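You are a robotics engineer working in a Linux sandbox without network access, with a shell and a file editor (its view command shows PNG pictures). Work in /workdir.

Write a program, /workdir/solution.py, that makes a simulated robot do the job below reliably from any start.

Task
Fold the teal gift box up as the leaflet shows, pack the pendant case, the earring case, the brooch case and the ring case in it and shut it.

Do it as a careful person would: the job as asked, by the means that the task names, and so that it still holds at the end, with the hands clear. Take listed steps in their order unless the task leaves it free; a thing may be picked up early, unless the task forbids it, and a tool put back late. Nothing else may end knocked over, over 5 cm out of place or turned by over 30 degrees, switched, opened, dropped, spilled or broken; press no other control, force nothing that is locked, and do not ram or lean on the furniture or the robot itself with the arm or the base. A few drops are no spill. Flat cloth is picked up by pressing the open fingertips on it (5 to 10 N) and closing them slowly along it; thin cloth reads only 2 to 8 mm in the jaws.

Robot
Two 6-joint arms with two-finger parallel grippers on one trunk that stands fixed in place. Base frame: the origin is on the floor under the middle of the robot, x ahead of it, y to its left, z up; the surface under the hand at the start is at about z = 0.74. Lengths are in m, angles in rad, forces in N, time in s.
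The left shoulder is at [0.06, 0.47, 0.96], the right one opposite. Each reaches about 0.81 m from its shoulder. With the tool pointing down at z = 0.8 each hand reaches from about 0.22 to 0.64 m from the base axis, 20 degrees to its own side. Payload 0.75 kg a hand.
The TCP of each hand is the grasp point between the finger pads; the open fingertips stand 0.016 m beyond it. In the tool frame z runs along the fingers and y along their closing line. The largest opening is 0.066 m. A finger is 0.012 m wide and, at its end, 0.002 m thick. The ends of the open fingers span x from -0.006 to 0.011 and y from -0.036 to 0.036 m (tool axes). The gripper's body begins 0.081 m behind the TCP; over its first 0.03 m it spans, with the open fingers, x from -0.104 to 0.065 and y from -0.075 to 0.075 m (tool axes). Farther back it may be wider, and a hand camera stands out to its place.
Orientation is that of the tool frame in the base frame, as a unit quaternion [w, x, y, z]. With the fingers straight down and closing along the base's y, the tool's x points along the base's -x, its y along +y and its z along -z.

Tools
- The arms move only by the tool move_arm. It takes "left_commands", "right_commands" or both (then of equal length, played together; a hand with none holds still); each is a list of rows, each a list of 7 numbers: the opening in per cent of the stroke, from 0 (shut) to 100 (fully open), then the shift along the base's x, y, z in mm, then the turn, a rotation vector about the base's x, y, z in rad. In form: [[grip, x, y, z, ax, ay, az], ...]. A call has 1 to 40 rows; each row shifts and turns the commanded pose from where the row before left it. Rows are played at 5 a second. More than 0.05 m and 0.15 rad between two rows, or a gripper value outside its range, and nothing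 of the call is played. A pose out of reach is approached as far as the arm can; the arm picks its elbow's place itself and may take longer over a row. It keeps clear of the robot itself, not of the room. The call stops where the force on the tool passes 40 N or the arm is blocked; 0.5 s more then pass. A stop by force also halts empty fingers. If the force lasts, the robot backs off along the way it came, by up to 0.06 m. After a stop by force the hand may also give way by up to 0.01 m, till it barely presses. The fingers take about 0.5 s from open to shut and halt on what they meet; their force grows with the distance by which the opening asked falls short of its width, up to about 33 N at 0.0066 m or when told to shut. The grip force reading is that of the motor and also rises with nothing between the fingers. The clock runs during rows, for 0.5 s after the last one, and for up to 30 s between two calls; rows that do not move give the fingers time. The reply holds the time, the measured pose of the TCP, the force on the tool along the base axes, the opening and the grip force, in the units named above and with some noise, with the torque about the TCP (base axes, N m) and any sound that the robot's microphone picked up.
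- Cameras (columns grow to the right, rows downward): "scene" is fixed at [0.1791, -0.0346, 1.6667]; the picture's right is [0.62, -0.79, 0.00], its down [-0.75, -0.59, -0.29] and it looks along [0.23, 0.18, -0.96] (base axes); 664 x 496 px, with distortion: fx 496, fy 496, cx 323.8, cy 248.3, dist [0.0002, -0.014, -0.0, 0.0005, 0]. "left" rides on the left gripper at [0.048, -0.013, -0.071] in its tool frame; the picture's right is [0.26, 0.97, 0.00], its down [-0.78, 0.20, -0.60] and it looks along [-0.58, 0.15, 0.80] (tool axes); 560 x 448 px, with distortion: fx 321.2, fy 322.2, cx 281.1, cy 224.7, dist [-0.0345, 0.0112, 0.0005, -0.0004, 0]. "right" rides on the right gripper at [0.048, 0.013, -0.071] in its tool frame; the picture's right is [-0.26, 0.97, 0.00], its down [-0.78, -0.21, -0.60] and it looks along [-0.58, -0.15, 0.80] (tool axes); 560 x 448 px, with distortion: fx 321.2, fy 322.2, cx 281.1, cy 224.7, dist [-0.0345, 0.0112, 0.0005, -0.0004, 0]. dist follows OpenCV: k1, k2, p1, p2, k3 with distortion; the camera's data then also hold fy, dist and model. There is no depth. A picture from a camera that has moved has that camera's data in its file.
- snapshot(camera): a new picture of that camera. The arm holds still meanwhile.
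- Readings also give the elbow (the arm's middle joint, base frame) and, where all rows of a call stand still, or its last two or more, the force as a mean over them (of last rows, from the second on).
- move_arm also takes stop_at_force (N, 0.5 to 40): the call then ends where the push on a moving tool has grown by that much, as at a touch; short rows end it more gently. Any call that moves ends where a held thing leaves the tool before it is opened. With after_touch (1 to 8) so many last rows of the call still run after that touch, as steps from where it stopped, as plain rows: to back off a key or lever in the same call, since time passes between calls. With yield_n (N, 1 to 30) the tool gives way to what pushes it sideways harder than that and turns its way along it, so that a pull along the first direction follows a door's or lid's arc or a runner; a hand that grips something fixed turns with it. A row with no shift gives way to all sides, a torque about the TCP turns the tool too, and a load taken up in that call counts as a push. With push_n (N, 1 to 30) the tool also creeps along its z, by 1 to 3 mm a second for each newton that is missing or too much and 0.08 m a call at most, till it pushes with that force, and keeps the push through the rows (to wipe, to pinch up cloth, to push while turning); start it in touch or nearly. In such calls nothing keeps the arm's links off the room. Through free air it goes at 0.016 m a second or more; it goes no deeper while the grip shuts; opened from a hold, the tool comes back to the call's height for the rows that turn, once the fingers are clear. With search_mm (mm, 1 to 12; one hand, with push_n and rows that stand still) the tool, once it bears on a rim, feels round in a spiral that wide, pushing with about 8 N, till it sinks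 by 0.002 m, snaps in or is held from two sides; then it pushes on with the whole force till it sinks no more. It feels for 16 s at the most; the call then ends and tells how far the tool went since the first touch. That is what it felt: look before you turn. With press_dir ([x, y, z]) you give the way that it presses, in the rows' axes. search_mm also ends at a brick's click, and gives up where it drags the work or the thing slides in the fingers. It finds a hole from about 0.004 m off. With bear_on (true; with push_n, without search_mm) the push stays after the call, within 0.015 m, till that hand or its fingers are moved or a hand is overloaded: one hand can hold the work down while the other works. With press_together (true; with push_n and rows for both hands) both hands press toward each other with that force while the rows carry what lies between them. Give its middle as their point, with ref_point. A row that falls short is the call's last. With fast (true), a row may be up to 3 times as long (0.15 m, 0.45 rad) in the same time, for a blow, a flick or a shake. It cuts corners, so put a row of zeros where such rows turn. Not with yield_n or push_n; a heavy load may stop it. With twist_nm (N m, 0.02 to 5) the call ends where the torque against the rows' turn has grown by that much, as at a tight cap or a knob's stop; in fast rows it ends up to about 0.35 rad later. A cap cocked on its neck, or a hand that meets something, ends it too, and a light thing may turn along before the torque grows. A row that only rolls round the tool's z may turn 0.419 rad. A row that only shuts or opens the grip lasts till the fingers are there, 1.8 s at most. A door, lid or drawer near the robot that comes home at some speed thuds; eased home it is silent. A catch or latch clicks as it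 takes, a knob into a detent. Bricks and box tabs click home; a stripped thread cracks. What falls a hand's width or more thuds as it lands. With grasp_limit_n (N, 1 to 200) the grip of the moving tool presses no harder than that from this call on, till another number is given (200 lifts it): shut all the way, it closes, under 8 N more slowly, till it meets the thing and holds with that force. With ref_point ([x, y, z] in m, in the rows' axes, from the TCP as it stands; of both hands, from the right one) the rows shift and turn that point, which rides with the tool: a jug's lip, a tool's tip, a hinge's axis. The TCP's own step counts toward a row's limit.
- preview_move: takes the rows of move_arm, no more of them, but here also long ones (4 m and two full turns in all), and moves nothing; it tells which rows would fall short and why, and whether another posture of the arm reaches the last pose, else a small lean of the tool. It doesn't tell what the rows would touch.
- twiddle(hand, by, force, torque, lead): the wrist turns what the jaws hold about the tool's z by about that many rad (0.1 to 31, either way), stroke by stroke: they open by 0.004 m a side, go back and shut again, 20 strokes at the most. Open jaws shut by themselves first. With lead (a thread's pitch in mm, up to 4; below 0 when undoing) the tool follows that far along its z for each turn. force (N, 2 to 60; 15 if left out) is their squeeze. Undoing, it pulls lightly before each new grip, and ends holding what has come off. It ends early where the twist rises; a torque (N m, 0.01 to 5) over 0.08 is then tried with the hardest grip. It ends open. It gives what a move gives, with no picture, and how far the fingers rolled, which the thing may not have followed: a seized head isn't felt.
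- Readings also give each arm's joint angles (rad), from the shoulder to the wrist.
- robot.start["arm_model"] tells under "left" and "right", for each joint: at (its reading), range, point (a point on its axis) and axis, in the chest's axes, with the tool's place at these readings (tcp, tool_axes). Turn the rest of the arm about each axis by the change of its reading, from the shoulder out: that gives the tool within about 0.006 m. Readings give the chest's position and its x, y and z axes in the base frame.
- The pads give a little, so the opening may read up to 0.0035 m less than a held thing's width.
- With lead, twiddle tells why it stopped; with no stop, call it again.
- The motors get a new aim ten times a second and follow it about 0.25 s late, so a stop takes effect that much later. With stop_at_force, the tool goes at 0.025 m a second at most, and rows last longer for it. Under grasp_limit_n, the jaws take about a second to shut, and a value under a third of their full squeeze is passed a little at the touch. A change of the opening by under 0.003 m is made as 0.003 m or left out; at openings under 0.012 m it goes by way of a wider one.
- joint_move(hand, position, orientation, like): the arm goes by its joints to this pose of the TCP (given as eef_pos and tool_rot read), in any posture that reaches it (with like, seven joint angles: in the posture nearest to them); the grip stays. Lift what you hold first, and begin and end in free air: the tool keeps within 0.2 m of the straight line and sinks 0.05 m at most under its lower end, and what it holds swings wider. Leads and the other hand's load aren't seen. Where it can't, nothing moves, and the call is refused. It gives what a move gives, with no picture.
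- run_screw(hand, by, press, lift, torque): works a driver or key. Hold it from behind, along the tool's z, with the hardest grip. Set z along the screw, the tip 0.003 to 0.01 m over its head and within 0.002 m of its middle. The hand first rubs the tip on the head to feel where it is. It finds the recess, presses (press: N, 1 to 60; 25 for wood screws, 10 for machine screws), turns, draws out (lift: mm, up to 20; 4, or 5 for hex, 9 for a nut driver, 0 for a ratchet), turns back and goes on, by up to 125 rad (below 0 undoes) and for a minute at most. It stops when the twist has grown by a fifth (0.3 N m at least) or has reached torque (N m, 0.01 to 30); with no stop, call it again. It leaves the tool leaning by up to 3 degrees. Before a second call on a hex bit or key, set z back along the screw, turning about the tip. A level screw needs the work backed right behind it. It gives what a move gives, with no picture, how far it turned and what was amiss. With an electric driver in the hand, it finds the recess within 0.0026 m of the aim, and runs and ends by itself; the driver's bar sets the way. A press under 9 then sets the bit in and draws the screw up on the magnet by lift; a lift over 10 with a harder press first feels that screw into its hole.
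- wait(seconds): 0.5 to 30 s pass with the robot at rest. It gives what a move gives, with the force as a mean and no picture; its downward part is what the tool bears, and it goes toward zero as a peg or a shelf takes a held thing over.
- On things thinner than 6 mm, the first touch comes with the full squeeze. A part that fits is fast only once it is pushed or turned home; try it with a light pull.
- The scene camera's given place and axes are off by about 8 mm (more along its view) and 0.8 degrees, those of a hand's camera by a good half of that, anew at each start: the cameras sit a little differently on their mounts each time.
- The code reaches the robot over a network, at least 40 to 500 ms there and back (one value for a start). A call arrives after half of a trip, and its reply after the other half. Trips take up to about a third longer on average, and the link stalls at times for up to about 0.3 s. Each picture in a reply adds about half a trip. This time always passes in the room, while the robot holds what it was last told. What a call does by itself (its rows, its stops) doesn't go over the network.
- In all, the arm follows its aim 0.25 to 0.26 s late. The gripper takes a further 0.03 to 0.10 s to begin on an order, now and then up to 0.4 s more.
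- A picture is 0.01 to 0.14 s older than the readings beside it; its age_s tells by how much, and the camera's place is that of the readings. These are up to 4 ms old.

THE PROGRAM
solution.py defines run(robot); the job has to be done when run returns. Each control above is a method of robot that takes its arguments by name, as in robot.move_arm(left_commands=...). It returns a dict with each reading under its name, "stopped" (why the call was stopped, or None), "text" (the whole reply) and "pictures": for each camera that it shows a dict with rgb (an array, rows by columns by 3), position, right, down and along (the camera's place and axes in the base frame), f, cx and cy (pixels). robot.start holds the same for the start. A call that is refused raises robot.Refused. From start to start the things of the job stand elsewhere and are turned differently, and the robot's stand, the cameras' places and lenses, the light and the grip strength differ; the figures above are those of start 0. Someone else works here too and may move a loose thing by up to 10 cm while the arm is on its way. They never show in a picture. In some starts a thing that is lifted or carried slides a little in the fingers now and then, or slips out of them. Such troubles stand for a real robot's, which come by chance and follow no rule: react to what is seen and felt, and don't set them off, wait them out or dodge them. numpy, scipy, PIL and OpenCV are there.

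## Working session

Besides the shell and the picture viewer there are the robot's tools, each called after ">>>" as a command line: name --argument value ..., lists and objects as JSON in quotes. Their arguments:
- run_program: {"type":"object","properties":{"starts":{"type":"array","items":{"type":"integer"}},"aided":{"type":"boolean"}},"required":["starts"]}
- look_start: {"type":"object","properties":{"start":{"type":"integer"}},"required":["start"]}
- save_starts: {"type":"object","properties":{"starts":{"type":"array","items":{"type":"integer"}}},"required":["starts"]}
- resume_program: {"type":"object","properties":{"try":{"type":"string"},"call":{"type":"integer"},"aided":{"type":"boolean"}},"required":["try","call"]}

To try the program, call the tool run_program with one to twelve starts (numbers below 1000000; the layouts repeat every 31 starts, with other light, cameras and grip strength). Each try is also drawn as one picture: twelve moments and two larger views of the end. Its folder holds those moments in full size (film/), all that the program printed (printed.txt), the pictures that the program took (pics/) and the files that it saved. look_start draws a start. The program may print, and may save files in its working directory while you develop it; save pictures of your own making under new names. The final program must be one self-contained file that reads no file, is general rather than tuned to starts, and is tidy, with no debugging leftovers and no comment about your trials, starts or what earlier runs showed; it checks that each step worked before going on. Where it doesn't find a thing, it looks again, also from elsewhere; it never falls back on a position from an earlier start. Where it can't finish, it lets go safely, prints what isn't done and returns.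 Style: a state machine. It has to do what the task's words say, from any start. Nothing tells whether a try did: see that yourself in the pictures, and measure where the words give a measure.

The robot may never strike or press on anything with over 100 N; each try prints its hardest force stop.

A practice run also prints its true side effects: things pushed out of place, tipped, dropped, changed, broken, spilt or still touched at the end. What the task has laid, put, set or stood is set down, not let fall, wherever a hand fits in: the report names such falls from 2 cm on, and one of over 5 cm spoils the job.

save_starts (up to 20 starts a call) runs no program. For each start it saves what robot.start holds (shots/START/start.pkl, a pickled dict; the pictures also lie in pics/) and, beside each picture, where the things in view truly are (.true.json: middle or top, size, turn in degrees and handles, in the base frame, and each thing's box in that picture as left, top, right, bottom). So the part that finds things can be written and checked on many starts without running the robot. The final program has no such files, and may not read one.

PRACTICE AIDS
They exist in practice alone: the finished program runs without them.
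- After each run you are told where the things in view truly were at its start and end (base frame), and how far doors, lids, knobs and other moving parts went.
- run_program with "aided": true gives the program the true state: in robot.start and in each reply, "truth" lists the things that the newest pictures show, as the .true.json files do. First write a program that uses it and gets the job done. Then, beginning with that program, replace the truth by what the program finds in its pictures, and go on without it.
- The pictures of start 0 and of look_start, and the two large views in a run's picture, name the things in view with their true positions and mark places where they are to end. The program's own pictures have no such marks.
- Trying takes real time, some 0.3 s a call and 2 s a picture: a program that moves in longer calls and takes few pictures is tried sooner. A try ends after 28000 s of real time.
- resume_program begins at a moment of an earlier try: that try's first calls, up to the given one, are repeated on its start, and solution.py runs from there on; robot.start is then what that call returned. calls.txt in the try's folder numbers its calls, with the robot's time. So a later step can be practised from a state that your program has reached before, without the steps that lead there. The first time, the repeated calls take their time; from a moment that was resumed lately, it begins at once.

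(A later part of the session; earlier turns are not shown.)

```bash
cd /workdir; ls; wc -l src/*.py ex.py dev.py dry.py tv.py; cat src/a_geom.py
```

```text
L
LL
__pycache__
an_fric.py
calib_arm.py
calib_shape.py
dev.py
dev0.py
dry.py
e1.py
e10.py
e11.py
e12.py
e13.py
e14.py
e15.py
e16.py
e17.py
e18.py
e19.py
e2.py
e20.py
e21.py
e22.py
e3.py
e4.py
e5.py
e6.py
e7.py
e8.py
e9.py
ex.py
kin.py
lay.py
lib.py
mk.sh
mont.py
pics
runs
shots
solution.py
src
src_old1
start0
t.py
t1.py
t10.py
t11.py
t12.py
t13.py
t14.py
t2.py
t3.py
t4.py
t5.py
t6.py
t7.py
t8.py
t9.py
tv.py
v
  295 src/a_geom.py
  335 src/b_vision.py
  209 src/c_motion.py
  245 src/d_plan.py
  205 src/e_strokes.py
  156 src/f_acts.py
  145 ex.py
   65 dev.py
   29 dry.py
   26 tv.py
 1710 total
from collections import namedtuple
from functools import partial
from itertools import combinations, product

import cv2
import numpy as np
from scipy.ndimage import binary_dilation, map_coordinates
from scipy.spatial import ConvexHull, cKDTree
from scipy.spatial.distance import cdist
from scipy.spatial.transform import Rotation

MM = 0.001
DEG = np.pi / 180
TABLE_Z = 0.74
EX, EY, EZ = np.eye(3)
DOWN = np.diag([-1.0, 1.0, -1.0])          # fingers straight down, closing along y


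# ---------------------------------------------------------------- rigid frames

def unit(v):
    v = np.asarray(v, float)
    return v / np.linalg.norm(v, axis=-1, keepdims=True)


def turn(rotvec):
    return cv2.Rodrigues(np.asarray(rotvec, float))[0]


def rotvec_of(rot):
    return Rotation.from_matrix(rot).as_rotvec()


def frame(rot=None, pos=(0, 0, 0)):
    out = np.eye(4)
    if rot is not None:
        out[:3, :3] = rot
    out[:3, 3] = pos
    return out


def inverse(pose):
    return frame(pose[:3, :3].T, -pose[:3, :3].T @ pose[:3, 3])


def carry(pose, points):
    return np.asarray(points, float) @ pose[:3, :3].T + pose[:3, 3]


def placed(place):
    """The frame of a thing on the table at (x, y, yaw), or of each of many."""
    place = np.asarray(place, float)
    out = np.zeros(place.shape[:-1] + (4, 4)) + frame(pos=(0, 0, TABLE_Z))
    out[..., :2, 3] = place[..., :2]
    out[..., 0, 0] = out[..., 1, 1] = np.cos(place[..., 2])
    out[..., 1, 0], out[..., 0, 1] = np.sin(place[..., 2]), -np.sin(place[..., 2])
    return out


def swing(point, rotvec):
    """The motion that turns about an axis through a point."""
    rot = turn(rotvec)
    return frame(rot, point - rot @ point)


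def shifted(pose, shift):
    return frame(pose[:3, :3], pose[:3, 3] + shift)


def between(a, b, share):
    rot = turn(share * rotvec_of(b[:3, :3] @ a[:3, :3].T)) @ a[:3, :3]
    return frame(rot, a[:3, 3] + share * (b[:3, 3] - a[:3, 3]))


def gap(a, b):
    """Distance and angle from one pose to another."""
    return np.linalg.norm(b[:3, 3] - a[:3, 3]), np.linalg.norm(rotvec_of(b[:3, :3] @ a[:3, :3].T))


def wrap(angle):
    return (angle + np.pi) % (2 * np.pi) - np.pi


# ---------------------------------------------------------------- the arms

class Chain:
    """Kinematics of one arm, with the small errors that set it apart from its readings.

    The errors are: six joint offsets, a shift of the shoulder, two link lengths and two sags.
    """

    ERRORS = np.array([0.03] * 6 + [0.003] * 3 + [0.001] * 2 + [0.0005] * 2)
    UPPER = np.array([0.05955, 0.0, 0.3])
    FORE, HAND = 0.3, 0.1998
    EASY = np.array([-3.054, -1.815, 0.4, -3.054, 0.15, -3.054])
    HIGH = np.array([3.054, 1.221, 3.106, 3.054, 2.199, 3.054])

    def __init__(self, side):
        self.sign = -1 if side == "left" else 1
        self.shoulder = np.array([0.06, -0.47 * self.sign, 0.96])

    def links(self, q, errors=None):
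        """The tool's pose, the joints' axes and a point on each of them."""
        shoulder, upper, fore, s = self.shoulder, self.UPPER, self.FORE, self.sign
        if errors is not None:
            q = q + errors[:6]
            q[1:3] += errors[11:13] * self.weight_torques(q)
            shoulder, upper, fore = shoulder + errors[6:9], upper + errors[9] * EZ, fore + errors[10]
        waist = turn(s * q[0] * EZ)
        elbow = shoulder + waist @ turn(q[1] * EY) @ upper
        arm = waist @ turn((q[1] + q[2]) * EY)
        wrist = elbow + fore * arm[:, 2]
        rolled = arm @ turn(s * q[3] * EZ)
        tool = rolled @ turn(q[4] * EY) @ turn(s * q[5] * EZ)
        axes = np.array([s * EZ, waist[:, 1], waist[:, 1], s * arm[:, 2], rolled[:, 1], s * tool[:, 2]])
        points = np.array([shoulder, shoulder, elbow, wrist, wrist, wrist])
        return frame(tool, wrist + self.HAND * tool[:, 2]), axes, points

    def pose(self, q, errors=None):
        return self.links(q, errors)[0]

    def weight_torques(self, q):
        """Roughly what the arm's own weight puts on shoulder and elbow, in N m."""
        upper = 0.05955 * np.cos(q[1]) + 0.3 * np.sin(q[1])
        slope = q[1] + q[2]
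        hand = np.sin(slope) * np.cos(q[4]) + np.cos(slope) * np.sin(q[4]) * np.cos(q[3])
        elbow = 3.6 * np.sin(slope) + 0.58 * hand
        return np.array([21.2 * upper + elbow, elbow])

    def joints(self, pose, errors=None):
        """The joint readings at which the tool has this pose (or each of many); NaN where it is out of reach."""
        q, aim = self._solve(pose), pose
        for _ in range(3 if errors is not None else 0):
            if np.isfinite(q).all():
                aim = aim @ inverse(self.pose(q, errors)) @ pose
                q = self._solve(aim)
        return q

    def _solve(self, pose):
        x, y, z = np.moveaxis(pose[..., :3, 3] - self.HAND * pose[..., :3, 2] - self.shoulder, -1, 0)
        upper, crank = np.linalg.norm(self.UPPER), np.arctan2(self.UPPER[0], self.UPPER[2])
        cos_bend = (x * x + y * y + z * z - upper ** 2 - self.FORE ** 2) / (2 * upper * self.FORE)
        bend, heading = np.arccos(np.where(abs(cos_bend) <= 1, cos_bend, np.nan)), np.arctan2(y, x)
        lean = np.arctan2(np.hypot(x, y), z) - np.arctan2(self.FORE * np.sin(bend), upper + self.FORE * cos_bend)
        cos, sin = (f(np.stack([heading, lean + bend]))[..., None] for f in (np.cos, np.sin))
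        out = cos[0] * pose[..., 0, :3] + sin[0] * pose[..., 1, :3]
        across = cos[0] * pose[..., 1, :3] - sin[0] * pose[..., 0, :3]
        under, along = cos[1] * out - sin[1] * pose[..., 2, :3], sin[1] * out + cos[1] * pose[..., 2, :3]
        s = self.sign
        return np.stack([s * heading, lean - crank, bend + crank, s * np.arctan2(across[..., 2], under[..., 2]),
                         np.arccos(np.clip(along[..., 2], -1, 1)), s * np.arctan2(along[..., 1], -along[..., 0])], -1)

    def room(self, q):
        """How far a posture (or each of many) is from the joint limits, a stretched elbow and a straight wrist."""
        return np.nan_to_num(np.minimum(q - self.EASY, self.HIGH - q).min(axis=-1), nan=-1.0)


STROKE = 0.066
TIP = np.array([4.0, 0.0, 16.0]) * MM      # the middle of the shut fingertips in the tool frame


def finger_hull(side, opening):
    """Corners of one finger in the tool frame; side is +1 or -1 along the closing line."""
    rings = [(16, -1, 9, 0, 2), (-36, -22, 21, 5, 23), (-58, -29, 32, 7, 26), (-75, -22, 24, 7, 26)]
    return np.array([(x * MM, side * (opening / 2 + y * MM), z * MM)
                     for z, x0, x1, y0, y1 in rings for x in (x0, x1) for y in (y0, y1)])


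def block(x0, x1, y0, y1, z0, z1):
    return np.array([(x, y, z) for x in (x0, x1) for y in (y0, y1) for z in (z0, z1)]) * MM


PALM = [block(-35, 32, -76, 76, -110, -74), block(-32, 32, -30, 30, -200, -110),
        block(-106, -30, -24, 24, -135, -80), block(30, 66, -26, 26, -100, -62)]
PLATFORM = block(-100, 182, -600, 600, 700, 824)


# ---------------------------------------------------------------- the box
# Box frame: origin under the middle of the floor, x to the right side, y to the lid, z up.

CARD = 3.0 * MM


class Panel:
    """A flat piece of the blank: its hinge and its convex parts, as they lie before folding.

    A part is a list of corners in mm, anticlockwise. A third entry marks an edge that is not a cut.
    """

    def __init__(self, parent, pivot, axis, *parts, holes=()):
        self.parent = parent
        self.pivot = np.array([pivot[0] * MM, pivot[1] * MM, CARD / 2])
        self.axis = np.array([axis[0], axis[1], 0.0])
        self.parts, self.holes = parts, holes


def mirrored(part):
    marks = [corner[2:] for corner in part]
    return [(-part[i][0], part[i][1], *marks[i - 1]) for i in reversed(range(len(part)))]


def blank_panels():
    slot = [(29, -62.2), (65.6, -62.2), (65.6, -57.5), (29, -57.5)]
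    tab = [(32, -155.8), (63, -155.8), (64.5, -152.9, 1), (30.5, -152.9)]
    panels = {
        "floor": Panel(None, (0, 0), (0, 0), [(-86.4, -66.6, 1), (86.4, -66.6, 1), (86.4, 66.6, 1), (-86.4, 66.6, 1)],
                       holes=(slot, mirrored(slot))),
        "front": Panel("floor", (0, -66.6), (-1, 0),
                       [(-86.8, -106.7, 1), (86.8, -106.7), (86.8, -66.6, 1), (-86.8, -66.6)]),
        "top": Panel("front", (0, -106.7), (-1, 0),
                     [(-85, -113.5, 1), (85, -113.5), (85, -106.7, 1), (-85, -106.7)]),
        "inner": Panel("top", (0, -113.5), (-1, 0),
                       [(-80.6, -152.9), (80.6, -152.9), (83.7, -113.5, 1), (-83.7, -113.5)], tab, mirrored(tab)),
        "back": Panel("floor", (0, 66.6), (1, 0), [(-86.6, 66.6, 1), (86.6, 66.6), (86.6, 106.8, 1), (-86.6, 106.8)]),
        "lid": Panel("back", (0, 106.8), (1, 0),
                     [(-81.8, 106.8, 1), (81.8, 106.8, 1), (81.8, 230.1, 1), (-81.8, 230.1, 1)]),
        "flap": Panel("lid", (0, 230.1), (1, 0), [(-77.3, 230.1, 1), (77.3, 230.1), (65.9, 261.6), (-65.9, 261.6)]),
    }
    side = [(86.4, -66), (126.5, -66), (126.5, 63.2), (86.4, 63.2, 1)]
    front_ear = [(89.5, -116.6), (114.4, -116.6), (124.5, -96.6), (124.5, -63.2, 1), (89.5, -63.2)]
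    back_ear = [(89.5, 63.2, 1), (124.5, 63.2), (124.5, 89.8), (114.6, 109.5), (89.5, 109.5)]
    wing = [(81.8, 111), (88, 112.3), (95, 116.5), (102, 124.5), (108.3, 135), (114, 147), (114, 210.6),
            (81.8, 223.2, 1)]
    for name, s, copy in (("right", 1, list), ("left", -1, mirrored)):
        panels[name + " side"] = Panel("floor", (s * 86.4, 0), (0, -s), copy(side))
        panels[name + " front ear"] = Panel(name + " side", (0, -63.2), (-1, 0), copy(front_ear))
        panels[name + " back ear"] = Panel(name + " side", (0, 63.2), (1, 0), copy(back_ear))
        panels[name + " wing"] = Panel("lid", (s * 81.8, 179), (0, -s), copy(wing))
    return panels


PANELS = blank_panels()
CREASES = [name for name in PANELS if name != "floor"]


def panel_frames(floor, angles):
    """For each panel, the motion from the flat blank to where it is now."""
    frames = {"floor": floor}
    for name in CREASES:
        panel = PANELS[name]
        frames[name] = frames[panel.parent] @ swing(panel.pivot, panel.axis * angles.get(name, 0.0))
    return frames


def hinged_on(name):
    """The creases between the floor and this panel."""
    return [] if name == "floor" else hinged_on(PANELS[name].parent) + [name]


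class Solid:
    """A convex slab of the blank as half-spaces, with points along its edges."""

    def __init__(self, panel, part, hole=False):
        self.panel = panel
        self.corners = np.array([corner[:2] for corner in part]) * MM
        ahead = np.roll(self.corners, -1, axis=0) - self.corners
        out = unit(np.c_[ahead[:, 1], -ahead[:, 0], np.zeros(len(part))])
        self.normals = np.r_[[EZ, -EZ], out]
        self.offsets = np.r_[CARD + hole * 1e-4, 0.0, (out[:, :2] * self.corners).sum(axis=1)]
        self.teal = np.array([not hole] * 2 + [len(corner) > 2 for corner in part])
        self.vertices = np.array([(*corner, z) for z in (0, CARD) for corner in self.corners])
        points, tangents = [], []
        for start, step in zip(self.corners, ahead):
            length = np.linalg.norm(step)
            count = int((length - 3 * MM) / (4 * MM))
            for share in 0.5 + (np.arange(count) - (count - 1) / 2) * 4 * MM / length:
                for z in (CARD,) if hole else (0.0, CARD):
                    points.append((*(start + share * step), z))
                    tangents.append((*(step / length), 0.0))
        self.points, self.tangents = np.reshape(points, (-1, 3)), np.reshape(tangents, (-1, 3))
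        spans = zip(self.corners.min(axis=0), self.corners.max(axis=0))
        grid = np.array([(*spot, 0) for spot in product(*(np.arange(low, high, 9 * MM)[1:] for low, high in spans))])
        grid = grid.reshape(-1, 3)
        within = grid[(grid @ self.normals.T <= self.offsets).all(axis=1)]
        self.cloud = np.r_[within, self.points[::4], self.vertices[:len(part)]] + CARD / 2 * EZ


SOLIDS = ([Solid(name, part) for name, panel in PANELS.items() for part in panel.parts]
          + [Solid("floor", part, hole=True) for part in PANELS["floor"].holes])
OUTLINE_ENDS = np.cumsum([len(solid.corners) for solid in SOLIDS])[:-1]


def cast(frames, origin, rays):
    """For each ray: the depth of the first hit on the blank, and whether that spot is teal."""
    depth, teal = np.full(len(rays), np.inf), np.zeros(len(rays), bool)
    for solid in SOLIDS:
        pose = frames[solid.panel]
        normals = solid.normals @ pose[:3, :3].T
        slope = rays @ normals.T
        reach = (solid.offsets + normals @ (pose[:3, 3] - origin)) / np.where(abs(slope) < 1e-9, 1e-9, slope)
        entry = np.where(slope <= -1e-9, reach, -np.inf)
        first = entry.max(axis=1)
        hit = (first < np.where(slope > -1e-9, reach, np.inf).min(axis=1)) & (first > 0) & (first < depth)
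        depth[hit], teal[hit] = first[hit], solid.teal[entry[hit].argmax(axis=1)]
    return depth, teal
```

```bash
cd /workdir; cat src/b_vision.py
```

```text
# ---------------------------------------------------------------- pictures

class Picture:
    """A picture with the lens distortion taken out, and the arm's joints when it was taken."""

    def __init__(self, camera, data, joints, openings):
        self.camera, self.joints, self.openings = camera, joints, openings
        self.focal = np.array([data["f"], data.get("fy", data["f"])])
        self.centre = np.array([data["cx"], data["cy"]])
        axes = Rotation.from_matrix(np.array([data["right"], data["down"], data["along"]], float).T)
        self.given = frame(axes.as_matrix(), data["position"])
        lens = np.array([[self.focal[0], 0, self.centre[0]], [0, self.focal[1], self.centre[1]], [0, 0, 1]])
        self.height, self.width = data["rgb"].shape[:2]
        maps = cv2.initUndistortRectifyMap(lens, np.array(data.get("dist", np.zeros(5)), float), None, lens,
                                           (self.width, self.height), cv2.CV_32FC1)
        rgb = cv2.remap(np.asarray(data["rgb"], np.float32), *maps, cv2.INTER_LINEAR, borderMode=cv2.BORDER_REPLICATE)
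        self.rgb = cv2.GaussianBlur(rgb, (0, 0), 0.7)
        red, green, blue = np.moveaxis(self.rgb, 2, 0)
        self.teal = green - 1.1 * red - np.maximum(0, blue - 1.15 * green)
        self.is_teal = (green > 1.45 * red + 4) & (green > 0.78 * blue) & (blue > 0.6 * green)

    def pixels(self, pose, points):
        """Where points fall in the picture from this camera pose, and their depths."""
        local = carry(inverse(pose), points)
        return local[:, :2] / np.maximum(local[:, 2:], 1e-3) * self.focal + self.centre, local[:, 2]

    def rays(self, pose, pixels):
        """Directions through pixels, scaled to a depth of one."""
        return np.c_[(pixels - self.centre) / self.focal, np.ones(len(pixels))] @ pose[:3, :3].T

    def inside(self, pixels, margin=3):
        return ((pixels > margin) & (pixels < (self.width - 1 - margin, self.height - 1 - margin))).all(axis=1)

    def at(self, image, pixels):
        index = np.clip(np.round(pixels), 0, (self.width - 1, self.height - 1)).astype(int)
        return image[index[..., 1], index[..., 0]]

    def slopes(self, pose, points, across):
        """How far each point's pixel moves along `across` per metre that the point moves."""
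        local = carry(inverse(pose), points)
        weighed = across * self.focal / local[:, 2:]
        return np.c_[weighed, -(weighed * local[:, :2]).sum(axis=1) / local[:, 2]] @ pose[:3, :3].T

    def falling_edges(self, image, pixels, across, reach, least):
        """Where the image falls most steeply along `across`, near each pixel, and if it does at all."""
        steps = np.arange(-np.ceil(reach.max()) - 1.5, np.ceil(reach.max()) + 1.6, 0.5)
        spots = pixels[:, None] + steps[None, :, None] * across[:, None]
        profile = map_coordinates(image, [spots[..., 1], spots[..., 0]], order=1, mode="nearest")
        fall, steps = profile[:, :-4] - profile[:, 4:], steps[2:-2]
        peak = (fall[:, 1:-1] >= fall[:, :-2]) & (fall[:, 1:-1] > fall[:, 2:])
        off = abs(steps[1:-1]) / reach[:, None]
        merit = np.where(peak & (off <= 1), np.sqrt(np.maximum(fall[:, 1:-1], 0)) * (1 - 0.6 * off), 0)
        best, row = merit.argmax(axis=1) + 1, np.arange(len(pixels))
        before, top, after = fall[row, best - 1], fall[row, best], fall[row, best + 1]
        offset = steps[best] + 0.25 * np.clip((before - after) / np.minimum(before - 2 * top + after, -1e-3), -1, 1)
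        return offset, (merit.max(axis=1) > 0) & (top > least)


# ---------------------------------------------------------------- what is believed of the world

class Belief:
    """A joint estimate of the arms' and cameras' errors and of the box's place and creases."""

    MOUNT = np.array([0.003, 0.003, 0.007] + [0.006] * 3)
    SCENE = np.array([0.01] * 3 + [0.015] * 3)
    COARSE = 6                                 # pixels to one cell of a silhouette
    JITTER = np.array([0.0002] * 3 + [0.001] * 3)
    # Lines on a fingertip's outline: a point, a direction, a length and the way into the finger.
    TIP_LINES = [((1.0, -0.05, 16.0), (1, 0.006, 0), 6, (0, 0.7, -0.7)),
                 ((-1.48, 0.0, 14.0), (-0.346, 0.092, -1), 14, (0.7, 0.7, 0)),
                 ((9.26, 2.24, 14.0), (0.21, 0.41, -1), 14, (-0.7, -0.7, 0))]

    def __init__(self):
        self.chains = {side: Chain(side) for side in ("left", "right")}
        blocks = [("left", Chain.ERRORS), ("right", Chain.ERRORS), ("left camera", self.MOUNT),
                  ("right camera", self.MOUNT), ("scene camera", self.SCENE), ("jitter", self.JITTER),
                  ("place", [0.02, 0.02, 0.1]), ("lift", [1e-4, 3e-4, 3e-4]), ("creases", [1e-3] * len(CREASES))]
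        ends = np.cumsum([len(spread) for _, spread in blocks])
        self.part = {name: np.arange(end - len(spread), end) for (name, spread), end in zip(blocks, ends)}
        self.part.update({name: self.part["creases"][i:i + 1] for i, name in enumerate(CREASES)})
        self.mean = np.zeros(ends[-1])
        self.cov = np.diag(np.concatenate([spread for _, spread in blocks]) ** 2)

    def __getitem__(self, name):
        return self.mean[self.part[name]]

    def angle(self, name):
        return float(self[name][0])

    def spread(self, name):
        return np.sqrt(np.diag(self.cov)[self.part[name]])

    def guess(self, name, value, spread):
        """Forget what was known of one part."""
        index = self.part[name]
        self.cov[index, :] = self.cov[:, index] = 0
        self.mean[index], self.cov[index, index] = value, np.square(spread)

    def loosen(self, name, spread):
        self.cov[self.part[name], self.part[name]] += np.square(spread)

    def box(self):
        (x, y, yaw), (z, pitch, roll) = self["place"], self["lift"]
        return frame(turn([pitch, roll, 0]) @ turn(yaw * EZ), (x, y, TABLE_Z + z))

    def angles(self):
        return dict(zip(CREASES, self["creases"]))

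    def frames(self):
        return panel_frames(self.box(), self.angles())

    def tool(self, side, q):
        return self.chains[side].pose(q, self[side])

    def camera(self, picture):
        pose, side = picture.given, picture.camera
        error, jitter = self[side + " camera"], self["jitter"]
        if side != "scene":
            q = picture.joints[side]
            pose = self.tool(side, q) @ inverse(self.chains[side].pose(q)) @ pose
        return pose @ frame(turn(error[3:] + jitter[3:]), error[:3] + jitter[:3])

    def _twists(self, pose_of, names):
        """How a pose moves with each of these parts: rows of (shift at the origin, turn)."""
        twists, base = np.zeros((len(self.mean), 6)), inverse(pose_of())
        for i in np.concatenate([self.part[name] for name in names]):
            self.mean[i] += 1e-6
            step = (pose_of() @ base - np.eye(4)) / 1e-6
            self.mean[i] -= 1e-6
            twists[i] = (*step[:3, 3], step[2, 1], step[0, 2], step[1, 0])
        return twists

    def hidden_by_robot(self, picture, pose, margin):
        """The pixels that the hands, the arms and the platform may cover."""
        mask, hulls = np.zeros((picture.height, picture.width), np.uint8), [PLATFORM]
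        for side, q in picture.joints.items():
            tool, _, points = self.chains[side].links(q, self[side])
            hulls += [carry(tool, finger_hull(s, picture.openings[side])) for s in (1, -1)]
            if side != picture.camera:
                cube = block(-35, 35, -35, 35, -35, 35)
                hulls += [carry(tool, part) for part in PALM]
                hulls += [np.r_[points[i] + cube, points[i + 1] + cube] for i in (1, 2)]
        for hull in hulls:
            dense = hull[:, None, None] + np.linspace(0, 1, 9)[:, None] * (hull - hull[:, None])[:, :, None]
            pixels, depth = picture.pixels(pose, dense.reshape(-1, 3))
            pixels = pixels[(depth > 0.012) & (abs(pixels) < 9000).all(axis=1)]
            if len(pixels) > 2:
                cv2.fillConvexPoly(mask, cv2.convexHull(pixels.astype(np.int32)), 1)
        return cv2.dilate(mask, np.ones((2 * margin + 1,) * 2, np.uint8)) > 0

    def box_edges(self, picture, hidden):
        """The borders of teal that should show in a picture, and how they move with the estimate."""
        pose, frames = self.camera(picture), self.frames()
        points = np.concatenate([carry(frames[s.panel], s.points) for s in SOLIDS])
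        tangents = np.concatenate([s.tangents @ frames[s.panel][:3, :3].T for s in SOLIDS])
        owners = np.concatenate([[s.panel] * len(s.points) for s in SOLIDS])
        pixels, depth = picture.pixels(pose, points)
        keep = np.flatnonzero((depth > 0.02) & picture.inside(pixels) & ~picture.at(hidden, pixels))
        points, owners, pixels, depth = points[keep], owners[keep], pixels[keep], depth[keep]
        along = picture.pixels(pose, points + MM * tangents[keep])[0] - pixels + 1e-9
        across = unit(along[:, ::-1] * (1, -1))
        (near, behind), (far, ahead) = (cast(frames, pose[:3, 3], picture.rays(pose, pixels + s * across))
                                        for s in (-0.3, 0.3))
        nearest = np.minimum(near, far)
        keep = (behind != ahead) & (abs(nearest - depth) < 2.5 * MM)
        across[ahead] *= -1
        points, owners, pixels, across = points[keep], owners[keep], pixels[keep], across[keep]
        slopes = picture.slopes(pose, points, across)
        screws = np.c_[slopes, np.cross(points, slopes)]
        moving = ["jitter", picture.camera + " camera"] + [picture.camera] * (picture.camera != "scene")
        twists = self._twists(self.box, ["place", "lift"]) - self._twists(lambda: self.camera(picture), moving)
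        jacobian = screws @ twists.T
        for name in CREASES:
            hinge = frames[name]
            axis, pivot = hinge[:3, :3] @ PANELS[name].axis, carry(hinge, PANELS[name].pivot)
            borne = np.isin(owners, [other for other in CREASES if name in hinged_on(other)])
            jacobian[:, self.part[name][0]] = borne * (screws @ np.r_[np.cross(pivot, axis), axis])
        return pixels, across, jacobian, owners

    def tip_edges(self, picture):
        """The outline of the camera's own fingertips, in the form that box_edges gives."""
        side, pose = picture.camera, self.camera(picture)
        tool = self.tool(side, picture.joints[side])
        rows = []
        for s in (1, -1):
            flip, root = np.array([1, s, 1]), s * picture.openings[side] / 2 * EY
            for start, way, length, inward in self.TIP_LINES:
                for step in np.linspace(0, length, 8):
                    point = root + (start + step * unit(way)) * flip * MM
                    rows.append([point, point + unit(way) * flip * MM, point + np.array(inward) * flip * MM])
        points = carry(tool, rows)
        pixels, ahead, within = (picture.pixels(pose, points[:, i])[0] for i in range(3))
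        across = unit((ahead - pixels)[:, ::-1] * (1, -1))
        across *= np.sign(((within - pixels) * across).sum(axis=1))[:, None]
        slopes = picture.slopes(pose, points[:, 0], across)
        twists = self._twists(lambda: self.camera(picture), [side + " camera"])
        return pixels, across, -np.c_[slopes, np.cross(points[:, 0], slopes)] @ twists.T, np.full(len(pixels), "tips")

    def _fit(self, picture, image, edges, least, noise, rounds):
        """Pull the estimate onto the picture's edges. Returns owner and miss, in px, of each edge point."""
        prior, known = self.mean.copy(), np.linalg.inv(self.cov)
        doubt, information = self.cov, known
        for i in range(rounds):
            pixels, across, jacobian, owners = edges()
            if len(pixels) < 8:
                self.mean = prior
                return owners, np.full(len(owners), np.inf)
            sway = np.sqrt(np.einsum("ij,jk,ik->i", jacobian, self.cov, jacobian)) * 0.6 ** i
            sway = np.maximum(sway, np.sqrt(np.einsum("ij,jk,ik->i", jacobian, doubt, jacobian)))
            reach = np.clip(2.5 * sway + 2, 2.5, 35)
            offset, found = picture.falling_edges(image, pixels, across, reach, least)
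            step = np.zeros(len(prior))
            for softness in (0.6, 0.4, 0.25, 0.2):
                miss = (offset - jacobian @ step) / np.maximum(softness * reach, 0.6)
                weight = found / (1 + miss ** 2) ** 1.5 / (noise * np.maximum(1, reach / 6)) ** 2
                information = known + jacobian.T @ (jacobian * weight[:, None])
                step = np.linalg.solve(information, jacobian.T @ (weight * offset) + known @ (prior - self.mean))
            self.mean = self.mean + step
            doubt = np.linalg.inv(information)
        self.cov = (doubt + doubt.T) / 2
        return owners, np.where(found, abs(offset - jacobian @ step), np.inf)

    def fit_tips(self, picture):
        """Learn from the fingertips how the hand's camera sits. Returns the share of them found."""
        self.guess("jitter", 0, self.JITTER)
        light = picture.rgb.max(axis=2)
        finger = np.percentile(light[picture.height // 2:], 20)
        light = 40 * np.log(np.minimum(light, 2.5 * finger + 25) + 10)
        _, miss = self._fit(picture, light, lambda: self.tip_edges(picture), 4, 1.0, 8)
        return np.mean(miss < 1.2)

    def fit_box(self, picture, rounds=8):
        """Learn from the box's edges. Returns for each panel how many edge points fit and were due."""
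        self.guess("jitter", 0, self.JITTER)
        hidden = self.hidden_by_robot(picture, self.camera(picture), 7)
        level = np.median(picture.teal[picture.is_teal]) if picture.is_teal.any() else 30
        owners, miss = self._fit(picture, picture.teal, lambda: self.box_edges(picture, hidden), 0.12 * level, 0.9,
                                 rounds)
        return {name: (int((miss[owners == name] < 1.3).sum()), int((owners == name).sum())) for name in PANELS}

    def outline_score(self, looks, place, angles):
        """How well the blank's silhouette covers the teal of some pictures and nothing else."""
        frames = panel_frames(placed(place), angles)
        corners = np.concatenate([carry(frames[s.panel], s.vertices[len(s.corners):]) for s in SOLIDS])
        score = 0.0
        for picture, pose, evidence in looks:
            pixels = np.clip(picture.pixels(pose, corners)[0], -4000, 4000) * (16 / self.COARSE) - 7
            mask = np.zeros(evidence.shape, np.uint8)
            for polygon in np.split(pixels.astype(np.int32), OUTLINE_ENDS):
                cv2.fillConvexPoly(mask, polygon, 1, shift=4)
            score += cv2.mean(evidence, mask)[0] * cv2.countNonZero(mask)
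        return score

    def search(self, pictures, reach, creases=()):
        """Find a box that is too far from the estimate for its edges to be told apart."""
        looks = []
        for picture in pictures:
            pose = self.camera(picture)
            evidence = np.where(picture.is_teal, 1.0, -1.0) * ~self.hidden_by_robot(picture, pose, 4)
            looks.append((picture, pose, cv2.resize(evidence, None, fx=1 / self.COARSE, fy=1 / self.COARSE,
                                                    interpolation=cv2.INTER_AREA)))

        def score(state):
            return self.outline_score(looks, state[:3], {**self.angles(), **dict(zip(creases, state[3:]))})

        now = np.r_[self["place"], [self.angle(name) for name in creases]]
        steps = np.r_[0.025, 0.025, 15 * DEG, [20 * DEG] * len(creases)]
        counts = np.round(np.array([reach[0], reach[0], reach[1]]) / steps[:3]).astype(int)
        grid = [now + steps * np.r_[cell, np.zeros(len(creases))] for cell in product(*(range(-n, n + 1) for n in counts))]
        ends = []
        for state in sorted(grid, key=score)[-3:]:
            best = score(state)
            for size in (1, 0.5, 0.25, 0.12):
                for _ in range(8):
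                    value, trial = max(((score(state + move), tuple(state + move))
                                        for move in np.r_[np.diag(steps), -np.diag(steps)] * size))
                    if value <= best:
                        break
                    best, state = value, np.array(trial)
            ends.append((best, tuple(state)))
        state = max(ends)[1]
        self.guess("place", state[:3], [0.006, 0.006, 0.04])
        for name, angle in zip(creases, state[3:]):
            self.guess(name, angle, 6 * DEG)

    def try_fit(self, picture, least=0.7):
        """Fit the box's edges, but learn nothing from a picture that does not agree. Returns the counts or None."""
        mean, cov = self.mean.copy(), self.cov.copy()
        counts = self.fit_box(picture)
        good, due = np.sum(list(counts.values()), axis=0)
        if good >= max(25, least * due):
            return counts
        self.mean, self.cov = mean, cov
        return None

    def touched(self, side, q, point, height):
        """Learn that a point of the tool frame was at this height."""
        twists = self._twists(lambda: self.tool(side, q), [side])
        spot = carry(self.tool(side, q), point)
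        row = twists @ np.r_[EZ, np.cross(spot, EZ)]
        gain = self.cov @ row / (row @ self.cov @ row + (0.4 * MM) ** 2)
        self.mean = self.mean + gain * (height - spot[2])
        self.cov = self.cov - np.outer(gain, row @ self.cov)


def find_blank(belief, pictures):
    """The flat blank's place (x, y, yaw) from the teal in some pictures, and how well it fits (0 to 1)."""
    cell = 5 * MM
    xs, ys = np.meshgrid(np.arange(-0.1, 0.95, cell), np.arange(-0.5, 0.8, cell))
    ground = np.c_[xs.ravel(), ys.ravel(), np.full(xs.size, TABLE_Z + CARD)]
    votes, looks = np.zeros(xs.size), np.zeros(xs.size)
    for picture in pictures:
        pose = belief.camera(picture)
        pixels, depth = picture.pixels(pose, ground)
        teal = picture.at(picture.is_teal, pixels)
        dark = picture.at(picture.rgb.max(axis=2), pixels) < 0.45 * np.percentile(picture.rgb.max(axis=2), 75)
        seen = (depth > 0.05) & picture.inside(pixels) & (teal | ~dark)
        seen &= ~picture.at(belief.hidden_by_robot(picture, pose, 4), pixels)
        votes += seen * np.where(teal, 1.0, -1.0)
        looks += seen
    evidence = (votes / np.maximum(looks, 1)).reshape(xs.shape).astype(np.float32)
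    half, best = 58, (-np.inf, None)
    for yaw in np.arange(0, 360, 3) * DEG:
        shape = np.zeros((2 * half + 1,) * 2, np.uint8)
        for solid in SOLIDS:
            corners = solid.corners @ turn(yaw * EZ)[:2, :2].T / cell + half
            cv2.fillConvexPoly(shape, np.round(corners * 16).astype(np.int32), 1, shift=4)
        template = 2.0 * shape - cv2.dilate(shape, np.ones((5, 5), np.uint8))
        match = cv2.matchTemplate(evidence, template.astype(np.float32), cv2.TM_CCORR) / abs(template).sum()
        row, column = np.unravel_index(match.argmax(), match.shape)
        if match[row, column] > best[0]:
            best = match[row, column], np.array([xs[0, column + half], ys[row + half, 0], wrap(yaw)])
    return best[1], best[0]
```

```bash
cd /workdir; cat src/c_motion.py
```

```text
# ---------------------------------------------------------------- moving and looking

class Trouble(Exception):
    """Something went wrong that the current step cannot put right."""


def tool_pose(point, along, across, at=TIP):
    """The pose that puts the tool's point `at` here, fingers along one direction and closing along another."""
    z = unit(along)
    y = unit(np.asarray(across, float) - z * (z @ across))
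    rot = np.c_[np.cross(y, z), y, z]
    return frame(rot, np.asarray(point, float) - rot @ at)


def lean_and_spin(pose):
    """An orientation as a spin about the vertical from DOWN, and then a lean (a rotation vector)."""
    axis = np.cross(-EZ, pose[:3, 2])
    lean = axis / max(np.linalg.norm(axis), 1e-9) * np.arccos(np.clip(-pose[2, 2], -1, 1))
    spun = turn(-lean) @ pose[:3, :3] @ DOWN
    return lean, np.arctan2(spun[1, 0], spun[0, 0])


NO_PUSH = np.zeros(3)
Key = namedtuple("Key", "pose opening push angles", defaults=(NO_PUSH, None))


class Hand:
    """One arm: its readings, and the lead its command needs to overcome the joints' sag and friction."""

    PLAY = np.array([2.5, 10.0, 7.0, 3.0, 5.0, 4.0]) * 1e-3
    STIFFNESS = np.array([175.0, 320.0, 480.0, 80.0, 200.0, 50.0])

    def __init__(self, side, chain):
        self.side, self.chain = side, chain
        self.q = self.goal = self.command = self.force = None
        self.width = self.opening = STROKE
        self.heading, self.push = np.zeros(6), NO_PUSH
        self.trims = np.zeros((2, 6))

    def read(self, reply):
        w, x, y, z = reply[self.side + "_tool_rot"]
        q = self.chain.joints(frame(Rotation.from_quat([x, y, z, w]).as_matrix(), reply[self.side + "_eef_pos"]))
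        rounded = np.delete(reply[self.side + "_joint angles"], 2)
        self.q = q if abs(q - rounded).max() < 0.01 else rounded
        self.width, self.force = reply[self.side + "_gripper_width"], np.array(reply[self.side + "_ft_force"])

    def lead(self):
        load = self.chain.weight_torques(self.goal)[0] * 1e-3
        sag = np.array([0, -3e-3 - 2.8 * load, -5.5e-3, 0, 0, 0])
        trim = self.trims[0] + (self.heading + 1) / 2 * (self.trims[1] - self.trims[0])
        tool, axes, points = self.chain.links(self.goal)
        bent = np.cross(axes, carry(tool, TIP) - points) @ self.push / self.STIFFNESS
        return sag + self.heading * (self.PLAY + (0, 1.3 * load, 0, 0, 0, 0)) + trim + bent

    def row(self, goal, opening, push=NO_PUSH):
        """The row of move_arm that takes the joints to this goal, the fingertips pushing with this force."""
        self.heading = np.clip(self.heading + (goal - self.goal) / 0.002, -1, 1)
        self.goal, self.opening, self.push, before = goal, opening, push, self.command
        self.command = self.chain.pose(goal + self.lead())
        return np.r_[np.clip(100 * opening / STROKE, 0, 100), (self.command - before)[:3, 3] / MM,
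                     rotvec_of(self.command[:3, :3] @ before[:3, :3].T)]

    def learn(self):
        """After a free move: put the miss of each joint down to its friction, and head for the goal."""
        miss = self.goal - self.q
        for way, trim in zip((-1, 1), self.trims):
            trim += np.where(self.heading * way > 0.9, np.clip(miss, -0.012, 0.012), 0)
        self.trims = np.clip(self.trims, -0.025, 0.025)
        self.heading = np.where(abs(miss) > 0.0008, np.sign(miss), self.heading)


class Rig:
    """Both arms and the cameras. Poses here are true ones, as far as the belief knows the arms' errors."""

    ROW_SHIFT, ROW_TURN = 0.025, 0.095

    def __init__(self, robot):
        self.robot, self.belief, self.room = robot, Belief(), Room()
        self.hands = {side: Hand(side, chain) for side, chain in self.belief.chains.items()}
        self.read(robot.start)

    def read(self, reply):
        for hand in self.hands.values():
            hand.read(reply)

    def pose(self, side):
        return self.belief.tool(side, self.hands[side].q)

    def aim(self, side):
        return self.belief.tool(side, self.hands[side].goal)

    def solve(self, side, pose):
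        return self.hands[side].chain.joints(pose, self.belief[side])

    def anchor(self, side):
        """Make the arm's command known, by sending it to where it is."""
        hand = self.hands[side]
        hand.goal, hand.heading, hand.push = hand.q, np.zeros(6), NO_PUSH
        hand.command = hand.chain.pose(hand.goal + hand.lead())
        x, y, z, w = Rotation.from_matrix(hand.command[:3, :3]).as_quat().tolist()
        self.read(self.robot.joint_move(hand=side, position=hand.command[:3, 3].tolist(), orientation=[w, x, y, z],
                                        like=np.insert(hand.q, 2, 0).tolist()))

    def play(self, tracks, **options):
        """Play lists of (joints, opening, push), one entry a row. Returns why it was stopped, if it was."""
        length = max(len(track) for track in tracks.values())
        rows = np.reshape([[self.hands[side].row(*track[min(i, len(track) - 1)]) for side, track in tracks.items()]
                           for i in range(length)], (length, len(tracks), 7))
        shifts, turns = (np.linalg.norm(part, axis=2).max(axis=1) for part in (rows[..., 1:4], rows[..., 4:]))
        parts = np.maximum(shifts // 48, turns // 0.145).astype(int) + 1
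        rows[..., 1:] /= parts[:, None, None]
        rows = np.repeat(rows, parts, axis=0)
        for first in range(0, len(rows), 40):
            reply = self.robot.move_arm(**{side + "_commands": rows[first:first + 40, i].tolist()
                                           for i, side in enumerate(tracks)}, **options)
            self.read(reply)
            if reply["stopped"] or "out of reach" in reply["text"]:
                for side in tracks:
                    self.anchor(side)
                return reply["stopped"] or "out of reach"
        return None

    def track(self, side, waypoints, speed=0.12, start=None):
        """Rows along straight lines through poses or keys."""
        hand, step, rows = self.hands[side], min(0.2 * speed, self.ROW_SHIFT), []
        last = start or Key(self.aim(side), hand.opening, hand.push)
        for waypoint in waypoints:
            key = waypoint if isinstance(waypoint, Key) else Key(waypoint, last.opening)
            distance, angle = gap(last.pose, key.pose)
            count = int(np.ceil(max(distance / step, angle / min(8 * step, self.ROW_TURN), key.opening != last.opening,
                                    np.linalg.norm(key.push - last.push) / 3) - 1e-3))
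            for share in np.arange(1, count + 1) / max(count, 1):
                q = self.solve(side, between(last.pose, key.pose, share))
                if hand.chain.room(q) < -0.1:
                    raise Trouble(f"the {side} hand cannot reach {key.pose[:3, 3].round(3)}")
                rows.append((q, last.opening + share * (key.opening - last.opening),
                             last.push + share * (key.push - last.push)))
            last = key
        return rows

    def move_both(self, waypoints, speed):
        """Take each hand through its waypoints, so that they start and arrive together."""
        tracks = {side: self.track(side, points, speed) for side, points in waypoints.items()}
        length = max(1, *map(len, tracks.values()))
        for side, track in tracks.items():
            hand = self.hands[side]
            rows = np.array([np.r_[row] for row in [(hand.goal, hand.opening, hand.push)] + track])
            at = np.linspace(0, len(track), length + 1)[1:]
            rows = np.array([np.interp(at, np.arange(len(rows)), column) for column in rows.T]).T
            tracks[side] = [(row[:6], row[6], row[7:]) for row in rows]
        return self.play(tracks)

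    def move(self, side, *waypoints, speed=0.12, **options):
        return self.play({side: self.track(side, waypoints, speed)}, **options)

    def glide(self, side, start, end):
        """Joints along a straight line between two poses, the hand spinning the way that its wrist allows."""
        (lean_a, spin_a), (lean_b, spin_b) = lean_and_spin(start), lean_and_spin(end)
        for spin in sorted(wrap(spin_b - spin_a) + np.array([0, -2, 2]) * np.pi, key=abs):
            angle = np.hypot(spin, np.linalg.norm(lean_b - lean_a))
            count = int(max(gap(start, end)[0] / self.ROW_SHIFT, angle / self.ROW_TURN)) + 1
            path = [self.solve(side, frame(turn(lean_a + share * (lean_b - lean_a)) @ turn((spin_a + share * spin) * EZ)
                                           @ DOWN, start[:3, 3] + share * (end - start)[:3, 3]))
                    for share in np.linspace(0, 1, count + 1)]
            if min(map(self.hands[side].chain.room, path)) > -0.1 and abs(np.diff(path, axis=0)).max() < 0.6:
                return path[1:]
        return None

    def route(self, side, pose, opening=None, height=0.10, approach=(0, 0, 0)):
        """Rows that rise, cross over at a safe height and come down to a pose."""
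        hand, over = self.hands[side], shifted(pose, -np.asarray(approach))
        opening = hand.opening if opening is None else opening
        start, end = (shifted(p, EZ * max(0, TABLE_Z + height - p[2, 3])) for p in (self.aim(side), over))
        path = self.glide(side, start, end)
        if path is None:
            middle = hand.chain.pose(np.array([hand.goal[0], 0.2, 1.5, 0, np.pi - 1.7, 0]))
            legs = self.glide(side, start, middle), self.glide(side, middle, end)
            if None in legs:
                raise Trouble(f"the {side} hand finds no way to {pose[:3, 3].round(3)}")
            path = legs[0] + legs[1]
        return (self.track(side, [start]) + [(q, opening) for q in path]
                + self.track(side, [over, pose], start=Key(end, opening)))

    def travel(self, side, pose, opening=None, **way):
        stopped = self.play({side: self.route(side, pose, opening, **way)})
        if stopped:
            raise Trouble(f"the {side} arm was stopped on its way: {stopped}")

    def settle(self, side, tolerance=0.7 * MM, tries=3):
        """In free air: correct what friction has left between the tool and its aim."""
        hand = self.hands[side]
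        for _ in range(tries):
            if gap(self.pose(side), self.aim(side))[0] < tolerance:
                break
            hand.learn()
            self.play({side: [(hand.goal, hand.opening)]})

    def grip(self, side, opening, **options):
        """Move the fingers alone. Returns the width they come to."""
        hand = self.hands[side]
        self.play({side: [(hand.goal, opening, hand.push)]}, **options)
        return hand.width

    def picture(self, camera, reply=None):
        reply = reply or self.robot.snapshot(camera=camera)
        return Picture(camera, reply["pictures"][camera], {side: hand.q for side, hand in self.hands.items()},
                       {side: hand.width for side, hand in self.hands.items()})
```

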